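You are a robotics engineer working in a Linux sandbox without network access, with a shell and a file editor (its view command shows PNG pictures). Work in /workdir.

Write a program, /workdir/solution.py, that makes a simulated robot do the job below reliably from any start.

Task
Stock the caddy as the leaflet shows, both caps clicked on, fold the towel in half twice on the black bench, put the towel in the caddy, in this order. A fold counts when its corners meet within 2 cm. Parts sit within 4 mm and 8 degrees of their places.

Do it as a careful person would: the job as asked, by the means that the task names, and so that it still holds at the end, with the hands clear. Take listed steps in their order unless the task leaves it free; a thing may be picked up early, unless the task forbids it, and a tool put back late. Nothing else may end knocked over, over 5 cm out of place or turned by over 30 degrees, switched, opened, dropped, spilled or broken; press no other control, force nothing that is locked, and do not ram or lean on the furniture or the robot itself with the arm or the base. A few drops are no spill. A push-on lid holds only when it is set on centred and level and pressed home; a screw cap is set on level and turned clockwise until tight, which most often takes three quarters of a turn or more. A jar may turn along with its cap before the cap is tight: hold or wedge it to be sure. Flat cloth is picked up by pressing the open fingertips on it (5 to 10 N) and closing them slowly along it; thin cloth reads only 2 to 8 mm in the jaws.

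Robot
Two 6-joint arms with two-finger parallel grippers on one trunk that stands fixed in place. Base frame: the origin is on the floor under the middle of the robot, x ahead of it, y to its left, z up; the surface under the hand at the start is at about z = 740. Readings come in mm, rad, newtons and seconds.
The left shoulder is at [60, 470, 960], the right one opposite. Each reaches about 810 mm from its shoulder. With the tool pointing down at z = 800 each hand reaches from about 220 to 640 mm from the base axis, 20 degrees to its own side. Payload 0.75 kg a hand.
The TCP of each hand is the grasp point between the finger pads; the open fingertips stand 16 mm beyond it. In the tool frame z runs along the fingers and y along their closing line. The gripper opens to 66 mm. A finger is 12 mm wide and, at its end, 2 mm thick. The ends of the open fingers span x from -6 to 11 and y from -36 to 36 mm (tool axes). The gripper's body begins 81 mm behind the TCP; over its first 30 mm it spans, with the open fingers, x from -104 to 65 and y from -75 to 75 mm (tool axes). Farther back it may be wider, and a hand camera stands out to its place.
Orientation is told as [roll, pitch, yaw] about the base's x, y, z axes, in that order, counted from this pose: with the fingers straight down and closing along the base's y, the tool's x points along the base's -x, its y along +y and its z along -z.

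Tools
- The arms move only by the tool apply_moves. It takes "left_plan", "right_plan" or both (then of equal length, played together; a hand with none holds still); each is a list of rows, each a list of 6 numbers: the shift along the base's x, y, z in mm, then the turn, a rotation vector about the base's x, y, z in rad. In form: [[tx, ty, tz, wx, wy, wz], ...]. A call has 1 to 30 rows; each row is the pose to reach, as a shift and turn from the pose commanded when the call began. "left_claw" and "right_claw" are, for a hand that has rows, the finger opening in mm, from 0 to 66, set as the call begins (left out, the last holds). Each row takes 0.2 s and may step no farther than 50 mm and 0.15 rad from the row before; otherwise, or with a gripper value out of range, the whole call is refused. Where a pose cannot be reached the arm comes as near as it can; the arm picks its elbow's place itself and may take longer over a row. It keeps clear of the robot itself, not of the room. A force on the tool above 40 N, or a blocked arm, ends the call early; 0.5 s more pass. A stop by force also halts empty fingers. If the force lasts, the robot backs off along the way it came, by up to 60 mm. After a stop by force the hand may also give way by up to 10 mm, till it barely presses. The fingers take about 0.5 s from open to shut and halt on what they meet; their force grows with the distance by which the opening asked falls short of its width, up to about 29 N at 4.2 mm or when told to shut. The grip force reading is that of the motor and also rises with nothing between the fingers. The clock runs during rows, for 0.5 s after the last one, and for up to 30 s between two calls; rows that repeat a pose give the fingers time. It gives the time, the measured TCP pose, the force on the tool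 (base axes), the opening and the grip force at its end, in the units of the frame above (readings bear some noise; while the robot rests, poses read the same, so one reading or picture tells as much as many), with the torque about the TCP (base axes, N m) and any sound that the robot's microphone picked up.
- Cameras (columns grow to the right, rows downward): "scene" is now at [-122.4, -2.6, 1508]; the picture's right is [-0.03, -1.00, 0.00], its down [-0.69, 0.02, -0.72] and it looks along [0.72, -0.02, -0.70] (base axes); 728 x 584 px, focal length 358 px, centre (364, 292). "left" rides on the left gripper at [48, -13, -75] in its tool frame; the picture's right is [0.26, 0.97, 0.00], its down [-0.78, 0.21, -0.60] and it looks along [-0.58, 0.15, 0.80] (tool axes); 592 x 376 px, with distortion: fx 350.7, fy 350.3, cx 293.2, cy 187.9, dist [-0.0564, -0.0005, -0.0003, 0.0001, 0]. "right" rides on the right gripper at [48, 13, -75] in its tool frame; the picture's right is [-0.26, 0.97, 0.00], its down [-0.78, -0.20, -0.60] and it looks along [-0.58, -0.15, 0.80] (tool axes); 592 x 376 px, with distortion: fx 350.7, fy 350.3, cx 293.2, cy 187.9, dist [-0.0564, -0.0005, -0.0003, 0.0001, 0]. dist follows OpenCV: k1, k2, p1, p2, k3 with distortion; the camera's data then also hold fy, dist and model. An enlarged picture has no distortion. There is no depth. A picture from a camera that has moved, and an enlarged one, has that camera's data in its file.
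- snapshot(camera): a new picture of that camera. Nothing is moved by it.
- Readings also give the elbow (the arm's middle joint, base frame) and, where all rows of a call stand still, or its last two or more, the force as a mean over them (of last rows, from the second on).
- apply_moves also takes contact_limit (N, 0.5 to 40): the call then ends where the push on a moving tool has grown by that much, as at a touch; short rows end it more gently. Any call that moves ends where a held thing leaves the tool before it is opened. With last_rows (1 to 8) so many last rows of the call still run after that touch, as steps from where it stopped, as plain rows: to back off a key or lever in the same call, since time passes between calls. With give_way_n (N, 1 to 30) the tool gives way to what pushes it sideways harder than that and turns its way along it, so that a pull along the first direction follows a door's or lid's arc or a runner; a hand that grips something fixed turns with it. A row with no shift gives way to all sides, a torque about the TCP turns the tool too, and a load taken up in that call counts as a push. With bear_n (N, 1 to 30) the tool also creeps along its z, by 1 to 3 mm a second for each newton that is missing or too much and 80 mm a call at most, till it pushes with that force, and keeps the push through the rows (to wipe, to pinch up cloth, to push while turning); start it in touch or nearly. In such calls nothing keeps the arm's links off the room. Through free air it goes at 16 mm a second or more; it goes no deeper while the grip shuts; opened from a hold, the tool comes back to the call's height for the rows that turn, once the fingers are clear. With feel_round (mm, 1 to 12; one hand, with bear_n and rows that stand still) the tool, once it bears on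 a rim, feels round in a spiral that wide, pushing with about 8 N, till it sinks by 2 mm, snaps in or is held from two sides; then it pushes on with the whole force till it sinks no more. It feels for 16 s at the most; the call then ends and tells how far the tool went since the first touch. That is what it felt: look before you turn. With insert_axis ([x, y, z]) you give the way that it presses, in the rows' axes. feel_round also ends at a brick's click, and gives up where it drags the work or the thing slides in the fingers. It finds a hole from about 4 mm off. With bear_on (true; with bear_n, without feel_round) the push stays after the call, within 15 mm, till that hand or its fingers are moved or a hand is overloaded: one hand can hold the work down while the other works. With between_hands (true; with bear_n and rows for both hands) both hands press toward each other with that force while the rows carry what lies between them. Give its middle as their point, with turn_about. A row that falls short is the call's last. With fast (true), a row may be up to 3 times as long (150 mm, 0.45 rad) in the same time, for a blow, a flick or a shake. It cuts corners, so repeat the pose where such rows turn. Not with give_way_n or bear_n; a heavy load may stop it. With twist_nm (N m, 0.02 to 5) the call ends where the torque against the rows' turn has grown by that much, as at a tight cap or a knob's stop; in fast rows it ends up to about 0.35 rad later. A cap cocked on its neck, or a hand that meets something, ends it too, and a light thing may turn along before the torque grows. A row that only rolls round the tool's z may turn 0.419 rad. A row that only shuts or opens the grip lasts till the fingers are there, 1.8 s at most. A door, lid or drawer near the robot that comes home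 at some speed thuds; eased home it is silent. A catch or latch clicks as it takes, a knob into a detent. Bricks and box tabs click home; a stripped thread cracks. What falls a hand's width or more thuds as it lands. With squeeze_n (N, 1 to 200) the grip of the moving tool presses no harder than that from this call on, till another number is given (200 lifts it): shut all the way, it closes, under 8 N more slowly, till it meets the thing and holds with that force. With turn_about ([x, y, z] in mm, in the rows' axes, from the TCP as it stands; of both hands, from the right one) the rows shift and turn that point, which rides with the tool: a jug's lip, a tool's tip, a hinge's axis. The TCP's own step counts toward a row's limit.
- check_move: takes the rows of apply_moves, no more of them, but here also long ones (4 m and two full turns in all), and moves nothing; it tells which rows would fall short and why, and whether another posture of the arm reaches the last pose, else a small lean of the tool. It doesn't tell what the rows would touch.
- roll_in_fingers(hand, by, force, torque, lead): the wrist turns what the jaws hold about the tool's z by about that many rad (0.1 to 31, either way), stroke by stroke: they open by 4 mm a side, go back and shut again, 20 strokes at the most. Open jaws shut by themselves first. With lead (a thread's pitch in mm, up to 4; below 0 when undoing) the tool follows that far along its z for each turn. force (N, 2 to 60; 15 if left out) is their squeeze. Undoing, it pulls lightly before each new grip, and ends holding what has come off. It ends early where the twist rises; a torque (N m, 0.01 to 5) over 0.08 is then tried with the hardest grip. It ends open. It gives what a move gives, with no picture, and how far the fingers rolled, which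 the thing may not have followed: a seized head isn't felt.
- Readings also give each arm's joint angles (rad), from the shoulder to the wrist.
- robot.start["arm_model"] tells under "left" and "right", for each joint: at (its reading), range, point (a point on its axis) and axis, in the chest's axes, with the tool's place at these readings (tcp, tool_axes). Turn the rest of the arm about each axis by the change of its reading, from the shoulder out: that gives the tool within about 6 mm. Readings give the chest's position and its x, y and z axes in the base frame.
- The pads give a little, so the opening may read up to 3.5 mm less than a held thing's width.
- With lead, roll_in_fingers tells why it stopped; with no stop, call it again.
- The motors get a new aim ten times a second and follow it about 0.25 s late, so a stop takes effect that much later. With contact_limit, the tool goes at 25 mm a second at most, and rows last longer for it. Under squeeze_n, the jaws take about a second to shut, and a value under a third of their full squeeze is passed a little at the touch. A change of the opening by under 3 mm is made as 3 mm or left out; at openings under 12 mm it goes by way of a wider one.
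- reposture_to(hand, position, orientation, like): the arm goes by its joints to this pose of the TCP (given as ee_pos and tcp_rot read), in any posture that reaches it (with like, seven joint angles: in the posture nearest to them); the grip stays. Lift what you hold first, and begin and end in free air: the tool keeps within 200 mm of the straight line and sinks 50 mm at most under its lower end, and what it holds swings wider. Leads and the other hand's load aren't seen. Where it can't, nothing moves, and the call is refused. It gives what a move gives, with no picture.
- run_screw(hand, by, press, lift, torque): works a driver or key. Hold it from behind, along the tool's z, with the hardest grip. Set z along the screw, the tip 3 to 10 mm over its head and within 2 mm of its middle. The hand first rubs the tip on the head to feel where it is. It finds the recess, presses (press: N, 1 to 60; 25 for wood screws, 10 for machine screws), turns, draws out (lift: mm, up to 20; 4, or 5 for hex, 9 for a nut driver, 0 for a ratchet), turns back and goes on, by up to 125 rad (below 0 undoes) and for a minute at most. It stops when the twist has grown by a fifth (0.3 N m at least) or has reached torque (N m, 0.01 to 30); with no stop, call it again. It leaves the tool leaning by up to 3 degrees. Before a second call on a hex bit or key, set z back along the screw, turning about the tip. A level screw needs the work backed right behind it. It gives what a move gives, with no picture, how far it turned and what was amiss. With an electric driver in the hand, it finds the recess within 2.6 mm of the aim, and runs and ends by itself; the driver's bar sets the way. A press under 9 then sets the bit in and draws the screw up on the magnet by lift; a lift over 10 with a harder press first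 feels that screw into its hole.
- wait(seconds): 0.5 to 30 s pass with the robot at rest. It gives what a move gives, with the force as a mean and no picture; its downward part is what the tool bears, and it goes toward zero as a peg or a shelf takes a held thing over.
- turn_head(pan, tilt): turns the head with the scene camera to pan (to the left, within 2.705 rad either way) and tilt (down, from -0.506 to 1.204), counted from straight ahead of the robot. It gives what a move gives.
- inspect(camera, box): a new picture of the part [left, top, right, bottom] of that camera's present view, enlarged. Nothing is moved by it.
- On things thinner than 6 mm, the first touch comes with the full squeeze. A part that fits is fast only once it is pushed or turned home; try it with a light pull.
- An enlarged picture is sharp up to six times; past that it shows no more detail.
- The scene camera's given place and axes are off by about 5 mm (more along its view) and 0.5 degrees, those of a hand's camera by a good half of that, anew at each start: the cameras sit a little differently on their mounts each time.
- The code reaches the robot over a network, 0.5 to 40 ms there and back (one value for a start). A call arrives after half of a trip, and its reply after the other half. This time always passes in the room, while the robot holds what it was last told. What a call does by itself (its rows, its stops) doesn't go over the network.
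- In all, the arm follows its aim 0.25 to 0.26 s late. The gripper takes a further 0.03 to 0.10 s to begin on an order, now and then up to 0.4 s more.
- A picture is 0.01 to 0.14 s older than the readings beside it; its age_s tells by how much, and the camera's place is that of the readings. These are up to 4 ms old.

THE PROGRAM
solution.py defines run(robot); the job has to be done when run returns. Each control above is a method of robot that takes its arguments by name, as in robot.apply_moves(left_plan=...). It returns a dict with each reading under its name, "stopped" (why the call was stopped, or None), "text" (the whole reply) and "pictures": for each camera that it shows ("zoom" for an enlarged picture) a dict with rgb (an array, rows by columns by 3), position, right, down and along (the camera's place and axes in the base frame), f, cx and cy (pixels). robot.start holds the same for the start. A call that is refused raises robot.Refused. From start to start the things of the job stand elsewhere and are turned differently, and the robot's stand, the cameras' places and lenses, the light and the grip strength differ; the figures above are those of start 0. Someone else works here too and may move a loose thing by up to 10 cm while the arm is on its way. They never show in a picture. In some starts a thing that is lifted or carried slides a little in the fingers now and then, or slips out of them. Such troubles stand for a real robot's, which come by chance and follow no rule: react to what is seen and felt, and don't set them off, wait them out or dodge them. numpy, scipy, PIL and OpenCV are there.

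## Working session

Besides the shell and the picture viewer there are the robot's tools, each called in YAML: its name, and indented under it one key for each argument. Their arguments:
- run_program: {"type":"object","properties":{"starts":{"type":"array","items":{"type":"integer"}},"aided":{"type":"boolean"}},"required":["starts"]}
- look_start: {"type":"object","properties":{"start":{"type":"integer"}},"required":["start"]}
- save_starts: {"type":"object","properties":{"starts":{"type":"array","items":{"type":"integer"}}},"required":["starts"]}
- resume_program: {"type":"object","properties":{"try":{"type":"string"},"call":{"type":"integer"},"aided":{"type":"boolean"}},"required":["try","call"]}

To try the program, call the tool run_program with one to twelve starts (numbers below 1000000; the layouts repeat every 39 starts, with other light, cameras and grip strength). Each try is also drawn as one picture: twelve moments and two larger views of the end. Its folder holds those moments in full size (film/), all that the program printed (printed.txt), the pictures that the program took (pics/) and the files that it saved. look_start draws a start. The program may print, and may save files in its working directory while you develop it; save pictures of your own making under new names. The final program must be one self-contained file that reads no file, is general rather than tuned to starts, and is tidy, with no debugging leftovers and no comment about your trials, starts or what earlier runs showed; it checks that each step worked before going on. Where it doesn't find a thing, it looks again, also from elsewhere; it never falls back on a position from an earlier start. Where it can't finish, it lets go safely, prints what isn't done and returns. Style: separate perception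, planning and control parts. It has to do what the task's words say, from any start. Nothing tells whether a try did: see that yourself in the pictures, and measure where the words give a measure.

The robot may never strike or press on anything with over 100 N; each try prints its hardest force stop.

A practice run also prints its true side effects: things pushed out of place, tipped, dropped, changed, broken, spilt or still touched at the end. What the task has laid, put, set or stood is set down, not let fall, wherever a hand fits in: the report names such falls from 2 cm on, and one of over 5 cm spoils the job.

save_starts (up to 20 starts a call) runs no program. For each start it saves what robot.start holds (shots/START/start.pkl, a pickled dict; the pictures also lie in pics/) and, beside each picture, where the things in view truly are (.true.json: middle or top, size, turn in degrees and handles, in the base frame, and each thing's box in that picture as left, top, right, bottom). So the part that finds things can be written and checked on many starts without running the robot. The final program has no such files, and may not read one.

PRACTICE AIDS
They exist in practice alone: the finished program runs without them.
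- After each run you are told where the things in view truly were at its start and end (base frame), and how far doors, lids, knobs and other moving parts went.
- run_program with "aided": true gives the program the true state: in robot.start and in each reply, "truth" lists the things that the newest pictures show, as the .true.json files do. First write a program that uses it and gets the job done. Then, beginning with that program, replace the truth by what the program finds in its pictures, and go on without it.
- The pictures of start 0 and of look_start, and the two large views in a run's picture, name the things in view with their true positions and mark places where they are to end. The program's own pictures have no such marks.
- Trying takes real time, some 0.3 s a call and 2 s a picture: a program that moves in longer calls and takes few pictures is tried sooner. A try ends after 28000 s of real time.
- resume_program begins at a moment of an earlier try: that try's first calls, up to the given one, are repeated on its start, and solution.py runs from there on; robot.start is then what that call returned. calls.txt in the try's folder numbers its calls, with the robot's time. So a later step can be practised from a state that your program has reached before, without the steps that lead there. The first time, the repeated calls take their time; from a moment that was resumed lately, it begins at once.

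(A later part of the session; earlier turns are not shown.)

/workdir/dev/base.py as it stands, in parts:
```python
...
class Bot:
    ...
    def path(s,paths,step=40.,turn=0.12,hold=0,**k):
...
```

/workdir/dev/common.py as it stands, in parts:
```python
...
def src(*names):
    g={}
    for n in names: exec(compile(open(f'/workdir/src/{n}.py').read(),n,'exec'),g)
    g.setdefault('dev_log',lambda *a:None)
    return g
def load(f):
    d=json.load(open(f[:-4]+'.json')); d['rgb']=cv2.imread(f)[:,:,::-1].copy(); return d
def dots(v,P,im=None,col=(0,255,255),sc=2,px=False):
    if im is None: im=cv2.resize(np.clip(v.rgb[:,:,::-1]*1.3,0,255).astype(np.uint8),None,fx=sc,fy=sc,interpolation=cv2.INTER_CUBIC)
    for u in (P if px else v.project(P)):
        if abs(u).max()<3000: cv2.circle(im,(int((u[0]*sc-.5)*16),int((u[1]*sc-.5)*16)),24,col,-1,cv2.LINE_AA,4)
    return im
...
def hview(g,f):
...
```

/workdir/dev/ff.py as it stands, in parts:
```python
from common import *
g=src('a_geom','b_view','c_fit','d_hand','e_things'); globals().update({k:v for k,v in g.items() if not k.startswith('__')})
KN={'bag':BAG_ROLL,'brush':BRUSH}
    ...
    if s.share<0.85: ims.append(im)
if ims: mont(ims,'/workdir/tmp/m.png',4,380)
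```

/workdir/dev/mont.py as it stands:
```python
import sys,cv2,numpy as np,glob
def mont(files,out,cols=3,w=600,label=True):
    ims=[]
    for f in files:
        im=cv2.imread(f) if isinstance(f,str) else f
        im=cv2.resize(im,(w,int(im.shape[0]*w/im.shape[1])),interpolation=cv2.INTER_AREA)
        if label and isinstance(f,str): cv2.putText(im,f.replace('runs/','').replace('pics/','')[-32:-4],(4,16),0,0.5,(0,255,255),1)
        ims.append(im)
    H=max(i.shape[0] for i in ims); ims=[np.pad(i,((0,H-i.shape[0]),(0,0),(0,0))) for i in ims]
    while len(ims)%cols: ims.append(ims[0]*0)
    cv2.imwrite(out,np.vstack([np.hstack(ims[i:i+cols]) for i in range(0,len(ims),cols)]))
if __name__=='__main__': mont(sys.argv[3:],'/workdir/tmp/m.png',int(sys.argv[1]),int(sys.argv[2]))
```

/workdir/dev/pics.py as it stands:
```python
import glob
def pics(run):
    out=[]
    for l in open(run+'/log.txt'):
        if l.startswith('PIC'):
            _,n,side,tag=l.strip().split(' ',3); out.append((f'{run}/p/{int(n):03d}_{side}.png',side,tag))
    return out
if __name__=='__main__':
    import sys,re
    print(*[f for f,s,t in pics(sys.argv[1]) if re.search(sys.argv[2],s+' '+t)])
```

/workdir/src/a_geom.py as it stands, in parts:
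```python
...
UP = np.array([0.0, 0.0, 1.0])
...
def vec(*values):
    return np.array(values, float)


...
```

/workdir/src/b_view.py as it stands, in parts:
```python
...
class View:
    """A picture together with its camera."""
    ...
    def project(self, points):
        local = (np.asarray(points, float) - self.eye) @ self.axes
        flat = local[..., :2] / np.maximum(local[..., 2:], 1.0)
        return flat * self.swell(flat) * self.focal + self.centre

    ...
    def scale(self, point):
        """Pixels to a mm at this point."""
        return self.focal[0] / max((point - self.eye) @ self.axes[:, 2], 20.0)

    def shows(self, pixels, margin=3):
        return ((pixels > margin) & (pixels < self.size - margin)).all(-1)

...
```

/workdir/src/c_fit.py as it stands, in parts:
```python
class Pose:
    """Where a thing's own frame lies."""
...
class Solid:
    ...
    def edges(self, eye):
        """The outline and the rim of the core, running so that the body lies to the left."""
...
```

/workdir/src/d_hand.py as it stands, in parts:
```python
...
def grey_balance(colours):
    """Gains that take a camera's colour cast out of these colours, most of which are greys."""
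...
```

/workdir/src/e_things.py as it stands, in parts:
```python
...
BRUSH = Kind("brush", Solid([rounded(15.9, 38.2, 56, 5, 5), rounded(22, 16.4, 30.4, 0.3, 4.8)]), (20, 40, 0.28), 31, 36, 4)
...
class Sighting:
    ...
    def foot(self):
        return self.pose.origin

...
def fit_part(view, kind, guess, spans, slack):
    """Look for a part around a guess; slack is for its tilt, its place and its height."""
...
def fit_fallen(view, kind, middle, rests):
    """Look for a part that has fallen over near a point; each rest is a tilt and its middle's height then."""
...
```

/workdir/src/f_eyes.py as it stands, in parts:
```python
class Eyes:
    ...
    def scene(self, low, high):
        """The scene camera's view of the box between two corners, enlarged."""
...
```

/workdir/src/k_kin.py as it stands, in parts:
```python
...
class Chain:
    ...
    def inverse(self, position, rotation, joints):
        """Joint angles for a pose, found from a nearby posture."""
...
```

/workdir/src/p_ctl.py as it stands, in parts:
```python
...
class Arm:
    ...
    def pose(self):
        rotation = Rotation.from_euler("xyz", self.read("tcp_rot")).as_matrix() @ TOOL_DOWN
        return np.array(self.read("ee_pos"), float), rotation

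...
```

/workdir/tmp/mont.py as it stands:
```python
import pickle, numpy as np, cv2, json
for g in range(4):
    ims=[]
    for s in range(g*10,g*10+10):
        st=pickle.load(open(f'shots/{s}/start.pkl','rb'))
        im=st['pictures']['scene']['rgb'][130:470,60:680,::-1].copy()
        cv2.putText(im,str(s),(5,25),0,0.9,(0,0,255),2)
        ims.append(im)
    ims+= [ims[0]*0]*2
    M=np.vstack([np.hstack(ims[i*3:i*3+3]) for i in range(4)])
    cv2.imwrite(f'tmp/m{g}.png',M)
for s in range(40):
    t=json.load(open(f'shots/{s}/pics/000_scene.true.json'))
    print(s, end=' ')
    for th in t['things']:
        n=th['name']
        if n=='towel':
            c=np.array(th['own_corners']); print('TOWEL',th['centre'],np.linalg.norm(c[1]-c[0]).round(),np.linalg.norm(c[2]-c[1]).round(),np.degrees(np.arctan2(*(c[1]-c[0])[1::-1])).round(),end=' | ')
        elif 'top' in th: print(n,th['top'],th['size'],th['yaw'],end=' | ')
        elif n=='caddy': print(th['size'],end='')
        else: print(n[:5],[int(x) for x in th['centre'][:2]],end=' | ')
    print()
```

```bash
cd /workdir && cat dev/common.py; grep -n "" runs/070_start35/log.txt | sed -n 20,110p | cut -c1-260
```

```text
import sys,json,glob,re,pickle,time
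sys.path.insert(0,'/workdir/dev')
from mont import mont
from pics import pics
import numpy as np,cv2
np.set_printoptions(precision=2,suppress=True,linewidth=200)
def src(*names):
    g={}
    for n in names: exec(compile(open(f'/workdir/src/{n}.py').read(),n,'exec'),g)
    g.setdefault('dev_log',lambda *a:None)
    return g
def load(f):
    d=json.load(open(f[:-4]+'.json')); d['rgb']=cv2.imread(f)[:,:,::-1].copy(); return d
def dots(v,P,im=None,col=(0,255,255),sc=2,px=False):
    if im is None: im=cv2.resize(np.clip(v.rgb[:,:,::-1]*1.3,0,255).astype(np.uint8),None,fx=sc,fy=sc,interpolation=cv2.INTER_CUBIC)
    for u in (P if px else v.project(P)):
        if abs(u).max()<3000: cv2.circle(im,(int((u[0]*sc-.5)*16),int((u[1]*sc-.5)*16)),24,col,-1,cv2.LINE_AA,4)
    return im
def toolpose(g,d,s=None):
    s=s or d['camera']; rd=d['readings']; return g['Pose'](rd[s+'_ee_pos'],g['Rotation'].from_euler('xyz',rd[s+'_tcp_rot']).as_matrix()@g['TOOL_DOWN']),rd[s+'_opening']
_cal={}
def hview(g,f):
    run=f.split('/p/')[0]; d=load(f); s=d['camera']; st=int(run.split('start')[1].split('_')[0])
    if (run,s) not in _cal:
        try: S=pickle.load(open(f'/workdir/shots/{st}/start.pkl','rb')); bal=g['grey_balance'](S['pictures'][s])
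        except Exception: bal=g['grey_balance'](d)
        m=None
        if s!='scene':
            for f2,side,tag in pics(run):
                if side==s and m is None: d2=load(f2); m=g['find_mount'](g['View'](d2),*toolpose(g,d2))
        _cal[run,s]=bal,m
    bal,m=_cal[run,s]; v=g['View'](d,bal)
    if s!='scene':
        T,op=toolpose(g,d); fix=T@m.inverse()@T.inverse(); v.eye,v.axes=fix(v.eye),fix.axes@v.axes; g['hide_fingers'](v,T,op); v.tool=T
    v.d=d; v.file=f
    return v
20:hand caddy [456.6, -383.2, 743.4] yaw 3.3 tilt 1.8 q 0.89 0.95 292 d [-1.93, 16.73, -2.1] true [460.0, -375.0, 744.0] -90.0
21:skew [0.8, -1.6, -3.46] caddy [461.6, -375.5, 741.0]
22: # 18 31.4 apply R [339.4, -477.6, 1030.9] F [7.7, 0.9, 1.5] op 66.0  
23:scene brush [440.2, 232.3, 740.0] d [0.12, 0.04, 0.01] q 0.99 0.92 82 tilt 0.2 ERR [0.21, -10.7, 0.01] 0
24:grasp left brush [440.2, 232.3, 740.0] yaw -0.56 lean 0.4 shift 0.0
25: # 20 39.0 apply L [426.1, 243.1, 837.7] F [-5.4, 4.4, 1.8] op 53.0 {'left_claw': 53} 
26:sight brush [435.9, 247.6, 739.3] d [-4.35, 15.29, -0.74] q 1.0 0.74 30 tilt 3.3 ERR [-4.14, 4.59, -0.73] 0
27: # 22 40.3 apply L [427.6, 256.1, 822.7] F [0.1, -2.1, 3.7] op 53.0  
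28: # 23 41.0 apply L [427.9, 258.7, 821.2] F [2.0, -2.6, 2.7] op 53.0  
29:settled 1 [0.62]
30:sight brush [438.5, 248.3, 740.1] d [0.64, -4.04, 0.25] q 0.95 0.89 38 tilt 3.6 ERR [-1.5, 5.26, 0.14] 0
31: # 25 42.4 apply L [441.5, 252.1, 795.3] F [-7.1, 4.2, 2.7] op 53.0  
32:settled 0 [1.66]
33: # 26 43.2 apply L [441.9, 251.4, 795.6] F [-0.6, -1.5, -0.2] op 53.0  
34:sight brush [439.4, 248.4, 740.7] d [-1.1, -3.87, 0.66] q 1.0 0.85 37 tilt 3.4 ERR [-0.63, 5.43, 0.65] 0
35:miss [-1.08, -0.64, -1.23]
36: # 28 44.2 apply L [442.1, 251.6, 795.6] F [-1.6, 0.2, 0.5] op 30.1 {'left_claw': 0.0, 'squeeze_n': 200} 
37:relay [442.4, -58.2, 746.0] lean 0.4
38:carry at 24.0
39: # 29 46.3 apply L [442.6, 152.5, 818.4] F [1.3, -1.3, -0.7] op 0.0  ['stopped in row 5 (left hand): the held thing left the tool; the commanded pose is now the measured one']
40:RES FAIL 29 a move was cut short (stopped in row 5 (left hand): the held thing lef
41:PICF 30
42: # 31 49.7 apply L [343.4, 478.5, 1037.2] F [-0.1, -1.9, -4.8] op 0.0  
43: # 32 50.5 repos L [342.7, 479.7, 1036.4] F [3.1, -0.9, 3.9] op 0.0 {'hand': 'left'} 
44:scene caddy [459.5, -389.8, 739.8] yaw -0.2 tilt 0.5 q 0.96 0.99 536 true [460.0, -375.0, 744.0] -90.0
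45:survey bag roll [494.8, 322.8, 740.0] 0.8 red tape [451.7, 493.4, 740.0] 0.78 cap [351.4, 280.6, 740.0] 0.76 cap [699.8, 149.3, 740.0] 0.6 brush [446.3, 217.1, 740.0] 0.76 blue tape [673.3, 295.1, 740.0] 0.84
46:scene brush [446.8, 215.6, 740.0] d [0.53, -1.52, 0.0] q 0.43 0.56 82 tilt 0.5 ERR [2.82, -10.4, -3.0] 9
47:scene, bare brush [446.7, 216.0, 740.0] d [0.4, -1.16, 0.0] q 0.27 0.59 70 tilt 0.6 ERR [2.69, -10.05, -3.0] 9
48:fallen brush [450.4, 218.1, 762.1] axis [0.85, 0.52, -0.01] q 0.62 0.74 86 true [444.0, 226.0, 771.0] 9
49:grasp left brush [426.5, 203.5, 762.4] yaw 0.63 lean 1.08 shift -4.0
50: # 36 56.3 apply L [497.7, 244.4, 824.0] F [-7.0, 2.5, 2.2] op 52.6 {'left_claw': 53} 
51:sight brush [412.9, 201.1, 768.6] d [-13.55, -2.4, 6.16] q 0.47 0.48 53 tilt 89.9 ERR [-31.1, -24.9, 25.6] 9
52:sight brush [432.9, 212.9, 759.5] d [-14.65, -7.16, -2.9] q 0.29 0.17 123 tilt 92.8 ERR [-11.07, -13.08, 16.52] 9
53:RES FAIL 37 the brush is not where it was
54:PICF 38
55: # 39 60.1 apply L [339.6, 480.8, 1029.8] F [7.2, -0.4, 1.9] op 52.6  
56:scene caddy [459.5, -389.8, 739.8] yaw -0.2 tilt 0.5 q 0.96 0.99 536 true [460.0, -375.0, 744.0] -90.0
57:survey bag roll [494.7, 322.8, 740.0] 0.8 red tape [451.6, 493.4, 740.0] 0.8 cap [351.4, 280.5, 740.0] 0.75 cap [699.8, 149.3, 740.0] 0.6 brush [446.3, 217.1, 740.0] 0.79 blue tape [673.3, 295.1, 740.0] 0.85
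58:scene brush [446.7, 215.5, 740.0] d [0.44, -1.62, 0.0] q 0.46 0.57 82 tilt 0.5 ERR [2.74, -10.48, -2.99] 9
59:scene, bare brush [446.3, 217.1, 740.0] d [-0.03, -0.09, 0.0] q 0.31 0.51 77 tilt 0.2 ERR [2.27, -8.95, -2.99] 9
60:fallen brush [450.4, 218.0, 762.1] axis [0.85, 0.52, -0.01] q 0.56 0.75 86 true [444.0, 226.0, 771.0] 9
61:grasp left brush [426.5, 203.4, 762.4] yaw 0.63 lean 1.08 shift -4.0
62: # 43 65.9 apply L [500.6, 244.2, 824.6] F [3.5, -1.1, 2.2] op 52.6 {'left_claw': 53} 
63:sight brush [413.1, 201.1, 769.6] d [-13.46, -2.27, 7.19] q 0.62 0.51 45 tilt 84.1 ERR [-30.9, -24.9, 26.6] 9
64: # 45 67.3 apply L [479.0, 237.1, 816.2] F [14.4, -5.0, -3.3] op 52.6  
65: # 46 68.1 apply L [478.7, 237.3, 819.2] F [13.7, -5.0, -3.7] op 52.6  
66:settled 1 [0.57]
67:sight brush [414.5, 202.9, 770.5] d [1.45, 2.09, 0.85] q 0.38 0.28 101 tilt 88.9 ERR [-29.5, -23.1, 27.5] 9
68:sight brush [432.2, 221.7, 767.3] d [-14.43, 0.38, -2.34] q 0.25 0.15 128 tilt 89.7 ERR [-11.8, -4.3, 24.3] 9
69:RES FAIL 47 the brush is not where it was
70:PICF 48
71: # 49 72.1 apply L [339.3, 479.9, 1030.2] F [5.7, -1.5, 2.0] op 52.6  
72:scene caddy [459.5, -389.8, 739.8] yaw -0.2 tilt 0.6 q 0.96 0.99 536 true [460.0, -375.0, 744.0] -90.0
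73:survey bag roll [494.8, 322.8, 740.0] 0.8 red tape [451.7, 493.4, 740.0] 0.8 cap [351.4, 280.5, 740.0] 0.77 cap [699.8, 149.3, 740.0] 0.6 brush [446.3, 216.9, 740.0] 0.79 blue tape [673.3, 295.1, 740.0] 0.84
74:scene brush [446.8, 215.6, 740.0] d [0.53, -1.35, 0.01] q 0.41 0.57 82 tilt 0.8 ERR [2.85, -10.41, -2.99] 9
75:scene, bare brush [446.8, 215.9, 740.0] d [0.53, -1.03, 0.0] q 0.4 0.59 67 tilt 0.7 ERR [2.84, -10.09, -3.0] 9
76:fallen brush [450.4, 218.0, 762.1] axis [0.85, 0.52, -0.01] q 0.62 0.74 86 true [444.0, 226.0, 771.0] 9
77:grasp left brush [426.6, 203.4, 762.4] yaw 0.63 lean 1.08 shift -4.0
78: # 53 78.0 apply L [499.9, 244.8, 825.2] F [-0.9, -0.2, 2.6] op 52.6 {'left_claw': 53} 
79:sight brush [411.9, 201.4, 766.3] d [-14.66, -1.94, 3.87] q 0.68 0.5 47 tilt 84.4 ERR [-32.1, -24.6, 23.3] 9
80: # 55 79.5 apply L [478.7, 237.7, 816.5] F [13.1, -4.7, -3.7] op 52.6  
81: # 56 80.4 apply L [477.8, 237.1, 820.0] F [7.3, -2.9, -3.5] op 52.6  
82:settled 1 [0.48]
83:sight brush [411.5, 205.2, 759.4] d [-0.71, 4.57, -10.23] q 0.41 0.4 82 tilt 83.0 ERR [-32.5, -20.8, 16.4] 9
84:sight brush [432.6, 221.0, 768.3] d [-13.51, -0.35, -1.38] q 0.23 0.14 128 tilt 90.6 ERR [-11.4, -5.0, 25.3] 9
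85:RES FAIL 57 the brush is not where it was
86:PICF 58
87: # 59 84.2 apply L [341.0, 479.9, 1031.1] F [6.5, -0.3, 1.9] op 52.6  
88:scene caddy [459.5, -389.8, 739.8] yaw -0.2 tilt 0.6 q 0.96 0.99 536 true [460.0, -375.0, 744.0] -90.0
89:survey bag roll [494.8, 322.8, 740.0] 0.8 red tape [451.7, 493.4, 740.0] 0.8 cap [351.4, 280.5, 740.0] 0.75 cap [699.8, 149.3, 740.0] 0.59 brush [446.3, 217.2, 740.0] 0.78 blue tape [673.3, 295.1, 740.0] 0.85
90:scene brush [446.8, 215.6, 740.0] d [0.46, -1.6, 0.0] q 0.45 0.56 82 tilt 0.7 ERR [2.81, -10.42, -2.99] 9
91:scene, bare brush [446.6, 215.9, 740.0] d [0.23, -1.3, 0.0] q 0.26 0.6 69 tilt 0.7 ERR [2.57, -10.11, -2.99] 9
92:fallen brush [450.4, 218.0, 762.1] axis [0.85, 0.52, -0.02] q 0.64 0.72 86 true [444.0, 226.0, 771.0] 9
93:grasp left brush [426.6, 203.3, 762.6] yaw 0.63 lean 1.08 shift -8.0
94: # 63 90.3 apply L [501.5, 244.4, 829.7] F [1.2, 0.3, 2.8] op 52.6 {'left_claw': 53} 
95:sight brush [411.0, 202.0, 766.6] d [-15.54, -1.34, 3.98] q 0.49 0.49 51 tilt 89.9 ERR [-33.0, -24.0, 23.6] 9
96:sight brush [432.5, 210.1, 754.1] d [-14.86, -9.62, -8.47] q 0.38 0.16 119 tilt 92.8 ERR [-11.51, -15.92, 11.15] 9
97:RES FAIL 64 the brush is not where it was
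98:PICF 65
99: # 66 94.1 apply L [341.1, 478.8, 1030.0] F [7.8, -1.4, 2.3] op 52.6  
100:scene caddy [459.5, -389.9, 739.8] yaw -0.2 tilt 0.7 q 0.95 1.0 536 true [460.0, -375.0, 744.0] -90.0
101:survey bag roll [494.8, 322.8, 740.0] 0.79 red tape [451.7, 493.4, 740.0] 0.79 cap [351.4, 280.5, 740.0] 0.76 cap [699.8, 149.3, 740.0] 0.6 brush [446.2, 217.1, 740.0] 0.79 blue tape [673.6, 295.2, 740.0] 0.84
102:scene brush [446.8, 215.6, 740.0] d [0.55, -1.49, 0.0] q 0.44 0.54 82 tilt 0.3 ERR [2.77, -10.4, -2.99] 9
103:scene, bare brush [446.8, 215.9, 740.0] d [0.62, -1.24, 0.0] q 0.36 0.59 70 tilt 0.7 ERR [2.83, -10.14, -2.99] 9
104:fallen brush [450.4, 218.1, 762.1] axis [0.85, 0.52, -0.01] q 0.6 0.74 86 true [444.0, 226.0, 771.0] 9
105:grasp left brush [426.5, 203.5, 762.4] yaw 0.63 lean 1.08 shift -4.0
106: # 70 100.1 apply L [499.4, 243.5, 825.2] F [0.3, -0.8, 2.9] op 52.6 {'left_claw': 53} 
107:sight brush [413.6, 201.3, 774.3] d [-12.89, -2.18, 11.86] q 0.6 0.5 50 tilt 88.9 ERR [-30.4, -24.7, 31.3] 9
108:sight brush [431.6, 211.9, 755.6] d [-15.57, -8.19, -6.8] q 0.32 0.19 118 tilt 91.5 ERR [-12.39, -14.13, 12.62] 9
109:RES FAIL 71 the brush is not where it was
110:PICF 72
```

```bash
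cd /workdir && ls runs/070_start35/p | sed -n 1,60p | tr '\n' ' '; cat > tmp/t35.py <<'P'
import sys; sys.path.insert(0,'/workdir/dev')
from common import *
g=src('a_geom','b_view','c_fit','d_hand','e_things'); globals().update(g)
import glob
fs=sorted(glob.glob('/workdir/runs/070_start35/p/0[3-6]*_zoom.png'))
ims=[]
for f in fs:
    d=load(f); v=View(d,grey_balance(d)) if 0 else hview(g,f) if d['camera']=='scene' else None
    if v is None: continue
    c=vec(446.3,217.1,740)
    if v.scale(c)<1.8 or not v.shows(v.project(c),40): continue
    a=fit_part(v,BRUSH,Pose(c),(10,10,0),(0.01,8,0.1))
    b=fit_part(v,BRUSH,Pose(c+3*UP),(10,10,0),(0.15,8,2))
    b2=fit_part(v,BRUSH,Pose(c+3*UP),(10,10,0),(0.05,8,2))
    l=fit_fallen(v,BRUSH,c+28*UP,[(np.pi/2,762),(1.8,760)])
    print(f[-14:],[(round(s.share,2),round(s.contrast,2),round(np.degrees(s.pose.tilt)),s.foot.round()) for s in (a,b,b2,l)])
    if len(ims)<1:
        for s in (a,b,l): ims.append(dots(v,s.pose(BRUSH.solid.edges(s.pose.inverse()(v.eye))[:,:3]),sc=1))
cv2.imwrite('/workdir/tmp/m.png',np.hstack(ims))
P
python3 tmp/t35.py
```

```text
001_scene.json 001_scene.png 006_zoom.json 006_zoom.png 007_zoom.json 007_zoom.png 009_left.json 009_left.png 012_right.json 012_right.png 014_zoom.json 014_zoom.png 015_zoom.json 015_zoom.png 017_right.json 017_right.png 019_zoom.json 019_zoom.png 021_left.json 021_left.png 024_left.json 024_left.png 027_left.json 027_left.png 030_zoom.json 030_zoom.png 033_zoom.json 033_zoom.png 034_zoom.json 034_zoom.png 035_zoom.json 035_zoom.png 037_left.json 037_left.png 038_zoom.json 038_zoom.png 040_zoom.json 040_zoom.png 041_zoom.json 041_zoom.png 042_zoom.json 042_zoom.png 044_left.json 044_left.png 047_left.json 047_left.png 048_zoom.json 048_zoom.png 050_zoom.json 050_zoom.png 051_zoom.json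 051_zoom.png 052_zoom.json 052_zoom.png 054_left.json 054_left.png 057_left.json 057_left.png 058_zoom.json 058_zoom.png Traceback (most recent call last):
  File "/workdir/dev/common.py", line 25, in hview
    try: S=pickle.load(open(f'/workdir/shots/{st}/start.pkl','rb')); bal=g['grey_balance'](S['pictures'][s])
                                                                         ~~~~~~~~~~~~~~~~~^^^^^^^^^^^^^^^^^^
  File "d_hand", line 35, in grey_balance
AttributeError: 'dict' object has no attribute 'mean'

During handling of the above exception, another exception occurred:

Traceback (most recent call last):
  File "/workdir/tmp/t35.py", line 8, in <module>
    d=load(f); v=View(d,grey_balance(d)) if 0 else hview(g,f) if d['camera']=='scene' else None
                                                   ~~~~~^^^^^
  File "/workdir/dev/common.py", line 26, in hview
    except Exception: bal=g['grey_balance'](d)
                          ~~~~~~~~~~~~~~~~~^^^
  File "d_hand", line 35, in grey_balance
AttributeError: 'dict' object has no attribute 'mean'
```

```bash
cd /workdir && cat src/b_view.py src/d_hand.py src/f_eyes.py src/a_geom.py
```

```text
# ======================================================================
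# Perception
# ======================================================================

class View:
    """A picture together with its camera."""

    def __init__(self, picture, balance=(1.0, 1.0, 1.0)):
        self.eye = np.array(picture["position"], float)
        self.axes = turn(turn_of(np.array([picture["right"], picture["down"], picture["along"]], float).T))
        self.focal = vec(picture["f"], picture.get("fy", picture["f"]))
        self.centre = vec(picture["cx"], picture["cy"])
        self.bend = np.array(picture.get("dist", [0.0, 0.0]), float)[:2]
        self.size = np.array(picture["rgb"].shape[1::-1])
        evened = np.minimum(picture["rgb"] * np.float32(balance), np.float32(255 * min(balance)))
        self.rgb = cv2.GaussianBlur(evened, (0, 0), 0.8)
        self.tones = np.sqrt(self.rgb + 4)
        self.hue, self.saturation, self.value = cv2.split(cv2.cvtColor(self.rgb, cv2.COLOR_RGB2HSV))
        self.hidden = np.zeros(self.hue.shape, np.float32)

    def swell(self, flat):
        square = np.minimum((flat ** 2).sum(-1, keepdims=True), 2.5)
        return 1 + self.bend[0] * square + self.bend[1] * square ** 2

    def project(self, points):
        local = (np.asarray(points, float) - self.eye) @ self.axes
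        flat = local[..., :2] / np.maximum(local[..., 2:], 1.0)
        return flat * self.swell(flat) * self.focal + self.centre

    def rays(self, pixels):
        flat = bent = (np.asarray(pixels, float) - self.centre) / self.focal
        for _ in range(4):
            flat = bent / self.swell(flat)
        return np.concatenate([flat, np.ones_like(flat[..., :1])], -1) @ self.axes.T

    def at_level(self, pixels, z):
        """Where the rays through these pixels meet a level plane."""
        rays = self.rays(pixels)
        return self.eye + rays * (z - self.eye[2]) / np.minimum(rays[..., 2:], -1e-3)

    def scale(self, point):
        """Pixels to a mm at this point."""
        return self.focal[0] / max((point - self.eye) @ self.axes[:, 2], 20.0)

    def shows(self, pixels, margin=3):
        return ((pixels > margin) & (pixels < self.size - margin)).all(-1)

    @staticmethod
    def sample(image, pixels):
        grid = (pixels - 0.5).astype(np.float32).reshape(len(pixels), -1, 2)
        values = cv2.remap(image, grid, None, cv2.INTER_LINEAR, borderMode=cv2.BORDER_REPLICATE)
        return values.reshape(pixels.shape[:-1] + image.shape[2:])

    def tint(self, low, high, least_saturation, least_value=22.0):
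        """From 0 to 1, how well each pixel's hue lies between low and high degrees."""
        away = np.abs((self.hue - (low + high) / 2 + 180) % 360 - 180) - (high - low) / 2
        return (np.clip(0.5 - away / 4, 0, 1) * np.clip(0.5 + (self.saturation - least_saturation) / 0.1, 0, 1)
                * np.clip(0.5 + (self.value - least_value) / 10, 0, 1))


def finger_corners(opening, side):
    """A finger's outline in the tool frame, as the hand camera sees it: outer edge, tip, inner edge."""
    corners = np.array([[15.4, 17.8, -20.0], [8.5, 0.5, 16.3], [-1.5, 0.15, 15.3], [-20.8, 5.7, -35.0]])
    return (corners + [0, opening / 2, 0]) * [1, side, 1]


def finger_edges(opening):
    runs = []
    for side in (-1, 1):
        corners = finger_corners(opening, side)[::side]
        runs += [edge_line(a, b, min(2.6, norm(b - a) / 7))[1:-1] for a, b in zip(corners, corners[1:])]
    return np.vstack(runs)


def find_mount(view, tool, opening):
    """Where the fingers appear in the tool frame: the error of the hand camera's given place."""
    edges, darkness = finger_edges(opening), -2 * np.log(view.value + 10)
    rough, contrast = search_pose(view, edges, tool, (8, 8, 10), 1.3, darkness)
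    pose, agreeing, seen = fit_pose(view, lambda eye: edges, rough, vec(48, 0, -75), (5, 4, 3, 3),
                                    [0.005] * 3 + [3.0] * 3, darkness)
    return tool.inverse() @ pose if contrast > 0.6 and agreeing > 0.6 * seen else None


def hide_fingers(view, tool, opening):
    for side in (-1, 1):
        outer, near, far, inner = finger_corners(opening, side)
        wedge = [outer, near, far, inner, inner + [0, 0, -12], inner + [5, 60 * side, -12], outer + [6, 45 * side, 0]]
        pixels = np.int32(view.project(tool(wedge)))
        cv2.fillPoly(view.hidden, [pixels], 1.0)
        cv2.polylines(view.hidden, [pixels], True, 1.0, 9)


def grey_balance(colours):
    """Gains that take a camera's colour cast out of these colours, most of which are greys."""
    gains = np.median((colours.mean(1, keepdims=True) + 1) / (colours + 1), 0)
    for _ in range(3):
        evened = colours * gains
        greys = colours[(evened.min(1) > 0.8 * evened.max(1)) & (evened.min(1) > 30) & (evened.max(1) < 190)]
        if len(greys) > 20:
            grey = np.median(greys, 0)
            gains = grey.mean() / grey
    return gains


class Eyes:
    """The three cameras, with their colour casts and the hand cameras' mounting errors taken out."""

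    def __init__(self, rig):
        self.rig = rig
        self.whole = View(self.picture("scene"))
        self.balance = {side: np.ones(3) for side in SIDES}
        self.balance["scene"] = grey_balance(self.whole.rgb[::3, ::3].reshape(-1, 3))
        self.mounts = {}

    def calibrate(self, arm, bare):
        """Learn a hand camera's colour cast from bare spots of the bench."""
        view = self.hand(arm)
        pixels = view.project(bare)
        pixels = pixels[view.shows(pixels) & (view.sample(view.hidden, pixels[:, None])[:, 0] == 0)]
        if len(pixels) > 20:
            self.balance[arm.side] = self.balance[arm.side] * grey_balance(view.sample(view.rgb, pixels[:, None])[:, 0])
        dev_log("balance", arm.side, len(pixels), self.balance[arm.side])  # dev

    def picture(self, camera):
        return self.rig.call("snapshot", camera=camera)["pictures"][camera]

    def scene(self, low, high):
        """The scene camera's view of the box between two corners, enlarged."""
        corners = [(x, y, z) for x in (low[0], high[0]) for y in (low[1], high[1]) for z in (low[2], high[2])]
        pixels = self.whole.project(corners)
        first = np.clip(pixels.min(0), 0, self.whole.size - 40)
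        last = np.clip(pixels.max(0), first + 40, self.whole.size)
        picture = self.rig.call("inspect", camera="scene", box=[int(v) for v in (*first, *last)])["pictures"]["zoom"]
        return View(picture, self.balance["scene"])

    def around(self, point, half, height=60.0):
        return self.scene(point - [half, half, 0], point + [half, half, height])

    def hand(self, arm, skew=np.eye(3)):
        """A hand camera's view, the fingers blanked; skew is how the hand is turned from its reading."""
        view = View(self.picture(arm.side), self.balance[arm.side])
        position, rotation = arm.pose()
        read, view.tool = Pose(position, rotation), Pose(position, skew @ rotation)
        if self.mounts.get(arm) is None:
            self.mounts[arm] = find_mount(view, read, arm.opening)
            dev_log("mount", arm.side, self.mounts[arm] and self.mounts[arm].origin)  # dev
        fix = view.tool @ (self.mounts[arm] or Pose(np.zeros(3))).inverse() @ read.inverse()
        view.eye, view.axes = fix(view.eye), fix.axes @ view.axes
        hide_fingers(view, view.tool, arm.opening)
        return view


class Offset:
    """How far an arm's readings lie from the scene camera's, learned where both have seen a part."""

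    def __init__(self):
        self.places, self.shifts = [], []

    def learn(self, seen, read):
        if norm(read - seen) < 45:
            self.places.append(seen)
            self.shifts.append(read - seen)

    def __call__(self, point):
        """A point of the scene camera's, as the arm reads it."""
        if not self.places:
            return point
        shifts = np.array(self.shifts)
        usual = np.linalg.norm(shifts - np.median(shifts, 0), axis=1) < 16
        if not usual.any():
            return point
        places = np.vstack([np.array(self.places)[usual], point])
        kinship = 100 + 64 * np.exp(-np.square(places[:, None] - places).sum(2) / (2 * 350.0 ** 2))
        return point + kinship[-1, :-1] @ np.linalg.solve(kinship[:-1, :-1] + 2 * np.eye(usual.sum()), shifts[usual])


"""Stocks the clean-up caddy, folds the towel twice and lays it in the caddy.

Lengths are in mm, angles in rad, places in the robot's base frame.
The file has four parts: geometry, perception, planning and control.
"""
import copy

import cv2
import numpy as np
from scipy.spatial.transform import Rotation

# ======================================================================
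# Geometry
# ======================================================================

UP = np.array([0.0, 0.0, 1.0])
TOOL_DOWN = np.diag([-1.0, 1.0, -1.0])
SIDES = {"left": 1.0, "right": -1.0}


class Failure(Exception):
    """A step cannot be done."""


def vec(*values):
    return np.array(values, float)


def norm(v):
    return float(np.linalg.norm(v))


def unit(v):
    return np.asarray(v, float) / max(norm(v), 1e-9)


def turn(w):
    """Rotation matrix of a rotation vector."""
    return cv2.Rodrigues(np.asarray(w, float))[0]


def turn_of(matrix):
    """Rotation vector of a rotation matrix."""
    return Rotation.from_matrix(matrix).as_rotvec()


def turn_between(a, b):
    """The smallest rotation that takes direction a to direction b."""
    axis = np.cross(unit(a), unit(b))
    return turn(unit(axis) * np.arctan2(norm(axis), unit(a) @ unit(b)))


def heading(v):
    return float(np.arctan2(v[1], v[0]))


def along(angle):
    return vec(np.cos(angle), np.sin(angle), 0.0)


def wrap(angle):
    return (angle + np.pi) % (2 * np.pi) - np.pi


def at_height(point, z):
    return vec(point[0], point[1], z)


def tool_axes(yaw, lean=0.0, roll=0.0):
    """Tool orientation: the fingers lean toward the heading yaw and close across it."""
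    return turn([0, 0, yaw]) @ turn([0, -lean, 0]) @ turn([roll, 0, 0]) @ TOOL_DOWN
```

```bash
cd /workdir && cat src/p_ctl.py; cat dev/ff.py | head -20
```

```text
# ======================================================================
# Control
# ======================================================================

class Arm:
    """One arm's state: what it reads and what it was told."""

    def __init__(self, rig, side):
        self.rig, self.side = rig, side
        self.chain = Chain(rig.readings, side)
        self.aim = None
        self.aim_known = False
        self.offset = Offset()
        self.held = None
        self.sinking = []

    def read(self, name):
        return self.rig.readings[f"{self.side}_{name}"]

    @property
    def opening(self):
        return self.read("opening")

    def pose(self):
        rotation = Rotation.from_euler("xyz", self.read("tcp_rot")).as_matrix() @ TOOL_DOWN
        return np.array(self.read("ee_pos"), float), rotation

    def joints(self):
        return self.chain.inverse(*self.pose(), np.array(self.read("joint angles"))[Chain.MOVING])

    def guess_aim(self, pushing=0.0):
        """Reckon the commanded pose anew, after the robot changed it by itself."""
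        position = self.pose()[0]
        joints = self.joints() - self.chain.trailing(position)[0]
        position, rotation, _ = self.chain.forward(joints)
        self.aim, self.aim_known = (position - pushing * UP, rotation), False

    def aims_for(self, poses, push=1.0):
        """Commands that bring the tool through these poses despite sag and, by the share push, friction."""
        joints = self.joints()
        sag, band = self.chain.trailing(self.pose()[0])
        lag = joints - self.chain.inverse(*self.aim, joints)
        drag = np.clip((sag - lag) / band, -1, 1)
        rest = lag - (sag - band * drag)
        aims = []
        for position, rotation in poses:
            target = self.chain.inverse(position, rotation, joints)
            drag = np.clip(drag + (target - joints) / 0.003, -1, 1)
            if self.aim_known:
                rest = rest * np.exp(-np.abs(target - joints) / 0.05)
            sag, band = self.chain.trailing(position)
            aims.append(self.chain.forward(target - (sag - push * band * drag) - rest)[:2])
            joints = target
        return aims


class Rig:
    """The robot's controls, in absolute poses."""

    def __init__(self, robot):
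        self.robot, self.readings = robot, robot.start
        self.calls = 0  # dev
        self.arms = {side: Arm(self, side) for side in SIDES}
        self.left, self.right = self.arms["left"], self.arms["right"]
        for arm in self.arms.values():
            arm.guess_aim()

    def call(self, control, **arguments):
        reply = getattr(self.robot, control)(**arguments)
        if "left_ee_pos" in reply:
            self.readings = reply
        dev_call(self, control, arguments, reply)  # dev
        return reply

    def anchor(self, arm):
        """Make the commanded pose known again. The hand must be in free air."""
        if arm.aim_known:
            return
        position, rotation = arm.aim
        angles = Rotation.from_matrix(rotation @ TOOL_DOWN).as_euler("xyz")
        try:
            reply = self.call("reposture_to", hand=arm.side, position=position.tolist(),
                              orientation=angles.tolist(), like=arm.read("joint angles"))
            arm.aim_known = not reply["stopped"]
        except self.robot.Refused:
            pass

    def can_reach(self, arm, poses):
        rows = [np.r_[position - arm.aim[0], turn_of(rotation @ arm.aim[1].T)].tolist() for position, rotation in poses]
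        reply = self.call("check_move", **{f"{arm.side}_plan": rows})
        dev_log("check", reply["text"][:200])  # dev
        return "fall short" not in reply["text"]

    def send(self, aims, **options):
        """Play commanded poses, a list for each arm, in calls of 30 rows at the most."""
        count = len(next(iter(aims.values())))
        for first in range(0, count, 30):
            plans = {}
            for arm, poses in aims.items():
                plans[f"{arm.side}_plan"] = [
                    np.r_[position - arm.aim[0], turn_of(rotation @ arm.aim[1].T)].tolist()
                    for position, rotation in poses[first:first + 30]]
            reply = self.call("apply_moves", **plans, **options)
            for arm, poses in aims.items():
                arm.aim = poses[min(first + 30, count) - 1]
                if reply["stopped"]:
                    arm.aim, arm.aim_known = arm.pose(), False
                elif "bear_n" in options or f"{arm.side} hand out of reach" in reply["text"]:
                    arm.guess_aim(options.get("bear_n", 0.0))
            if reply["stopped"] or not all(arm.aim is poses[min(first + 30, count) - 1] for arm, poses in aims.items()):
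                break
        return reply

    def follow(self, paths, speed=150.0, **options):
        """Move one or both tools through waypoints, starting and ending gently."""
        routes = {arm: [arm.pose()] + list(path) for arm, path in paths.items()}
        lengths = np.max([[max(norm(b[0] - a[0]), 270 * norm(turn_of(b[1] @ a[1].T)), 1e-3)
                           for a, b in zip(route, route[1:])] for route in routes.values()], axis=0)
        marks = np.r_[0, np.cumsum(lengths)]
        stations, done = [], 0.0
        while done < marks[-1]:
            done = min(marks[-1], done + min(0.2 * speed, 8 + done, 4 + 0.5 * (marks[-1] - done)))
            stations.append(done)
        aims = {}
        for arm, route in routes.items():
            poses = []
            for station in stations:
                i = min(np.searchsorted(marks, station) - 1, len(lengths) - 1)
                share, (p, r), (q, s) = (station - marks[i]) / lengths[i], route[i], route[i + 1]
                poses.append((p + share * (q - p), turn(share * turn_of(s @ r.T)) @ r))
            aims[arm] = arm.aims_for(poses)
        return self.send(split_long_steps(aims), **options)

    def travel(self, paths, speed=240.0, **options):
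        """Follow waypoints through free air."""
        reply = self.follow(paths, speed, **options)
        if reply["stopped"]:
            raise Failure(f"a move was cut short ({reply['stopped']})")

    def move(self, arm, position, rotation=None, **options):
        rotation = arm.pose()[1] if rotation is None else rotation
        return self.follow({arm: [(position, rotation)]}, **options)

    def settle(self, targets, within=1.5, tries=4):
        """Nudge the tools till their readings are at the targets; tells the error left."""
        for attempt in range(tries + 1):
            errors = {arm: max(norm(p - arm.pose()[0]), 100 * norm(turn_of(r @ arm.pose()[1].T)))
                      for arm, (p, r) in targets.items()}
            astray = {arm: [targets[arm]] for arm in targets if errors[arm] > within}
            if not astray or attempt == tries:
                break
            self.travel(astray)
        dev_log("settled", attempt, list(errors.values()))  # dev
        return max(errors.values())

    def sink(self, arm, height, rotation):
        """Lower the TCP straight down to a height, in steps that cannot overshoot it."""
        position = arm.pose()[0]
        self.travel({arm: [(at_height(position, min(position[2], height + 7)), rotation)]}, 80)
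        for _ in range(3):
            short = arm.pose()[0][2] - height
            if short > 2:
                self.send({arm: [(arm.aim[0] - min(short - 1, 8) * UP, arm.aim[1])]})

    def relax(self, arm):
        """Take the push off the joints, so that the tool creeps no farther."""
        self.send(split_long_steps({arm: arm.aims_for([arm.pose()], push=0.0)}))

    def stay(self, arms, rows=1, **options):
        return self.send({arm: [arm.aim] * rows for arm in arms}, **options)

    def claw(self, arms, opening, rows=1, **options):
        return self.stay(arms, rows, **{f"{arm.side}_claw": float(opening) for arm in arms}, **options)


def split_long_steps(aims):
    """Put in rows wherever a step between commanded poses is too long for one row."""
    result = {arm: [] for arm in aims}
    last = {arm: arm.aim for arm in aims}
    for row in zip(*aims.values()):
        steps = {arm: (p - last[arm][0], turn_of(r @ last[arm][1].T)) for arm, (p, r) in zip(aims, row)}
        count = 1 + int(max(max(norm(shift) / 48, norm(w) / 0.14) for shift, w in steps.values()))
        for arm, (shift, w) in steps.items():
            p, r = last[arm]
            result[arm] += [(p + shift * k / count, turn(w * k / count) @ r) for k in range(1, count + 1)]
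            last[arm] = result[arm][-1]
    return result


from common import *
g=src('a_geom','b_view','c_fit','d_hand','e_things'); globals().update({k:v for k,v in g.items() if not k.startswith('__')})
KN={'bag':BAG_ROLL,'brush':BRUSH}
cases=[]
for f in sorted(glob.glob(f'/workdir/runs/{sys.argv[1]}_*/log.txt')):
    L=open(f).read().split('\n'); seen=set(); run=f[:-8]
    zs=sorted(glob.glob(run+'/p/*zoom.png'))
    bal=grey_balance(View(load(sorted(glob.glob(run+'/p/*scene.png'))[0])).rgb[::3,::3].reshape(-1,3))
    for z in zs:
        d=json.load(open(z[:-4]+'.json'))
        if d['f']<1500: continue
        for t in d['truth']:
            k=[k for k in KN if k in t['name']]
            if k and 45<t.get('tilt',0)<135 and t['centre'][2]>740:
                key=(k[0],tuple(np.round(np.array(t['centre'])/20)))
                v=View(load(z),bal); u=v.project(np.array(t['centre']))
                if key not in seen and abs(u-v.size/2).max()<130: seen.add(key); cases.append((z,v,KN[k[0]],t))
ims=[]
for z,v,kind,t in cases:
    c=np.array(t['centre']); mid=min(patches(v,kind),key=lambda m:norm(m-c),default=c); level=c[2]-(15.7 if kind is BAG_ROLL else 21)
```

```bash
cd /workdir && cat > tmp/t35.py <<'P'
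import sys; sys.path.insert(0,'/workdir/dev')
from common import *
g=src('a_geom','b_view','c_fit','d_hand','e_things'); globals().update({k:v for k,v in g.items() if not k.startswith('__')})
run='/workdir/runs/070_start35'
bal=grey_balance(View(load(sorted(glob.glob(run+'/p/*scene.png'))[0])).rgb[::3,::3].reshape(-1,3))
ims=[]
for n in (35,42,52,62,69):
    f=f'{run}/p/{n:03d}_zoom.png'
    v=View(load(f),bal); c=vec(446.3,217.1,740)
    a=fit_part(v,BRUSH,Pose(c),(10,10,0),(0.01,8,0.1))
    b=fit_part(v,BRUSH,Pose(c+3*UP),(10,10,0),(0.15,8,2))
    b2=fit_part(v,BRUSH,Pose(c+3*UP),(10,10,0),(0.05,8,2))
    l=fit_fallen(v,BRUSH,c+28*UP,[(np.pi/2,762),(1.8,760)])
    print(f[-14:],[(round(s.share,2),round(s.contrast,2),round(np.degrees(s.pose.tilt)),s.foot.round()) for s in (a,b,b2,l)])
    if len(ims)<1:
        for s in (a,b,l):
            im=dots(v,s.pose(BRUSH.solid.edges(s.pose.inverse()(v.eye))[:,:3]),sc=1); u=v.project(c+28*UP).astype(int); ims.append(im[max(u[1]-170,0):u[1]+170,max(u[0]-170,0):u[0]+170])
cv2.imwrite('/workdir/tmp/m.png',np.hstack(ims))
P
python3 tmp/t35.py
```

```text
p/035_zoom.png [(0.46, 0.55, 0, array([447., 216., 740.])), (0.98, 0.87, 9, array([443., 211., 744.])), (0.96, 0.86, 9, array([442., 211., 745.])), (0.63, 0.74, 91, array([426., 203., 763.]))]
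p/042_zoom.png [(0.43, 0.56, 0, array([447., 216., 740.])), (0.99, 0.86, 9, array([442., 211., 745.])), (0.98, 0.86, 9, array([442., 211., 745.])), (0.59, 0.75, 91, array([426., 203., 762.]))]
p/052_zoom.png [(0.41, 0.57, 1, array([447., 216., 740.])), (0.98, 0.86, 9, array([443., 211., 744.])), (0.96, 0.85, 9, array([442., 211., 745.])), (0.62, 0.75, 91, array([427., 203., 762.]))]
p/062_zoom.png [(0.39, 0.57, 1, array([447., 216., 740.])), (1.0, 0.85, 9, array([442., 211., 745.])), (0.98, 0.85, 9, array([442., 211., 745.])), (0.64, 0.72, 91, array([427., 203., 763.]))]
p/069_zoom.png [(0.43, 0.55, 0, array([447., 216., 740.])), (0.98, 0.86, 9, array([443., 211., 744.])), (0.98, 0.87, 9, array([442., 211., 745.])), (0.62, 0.73, 91, array([426., 203., 762.]))]
```

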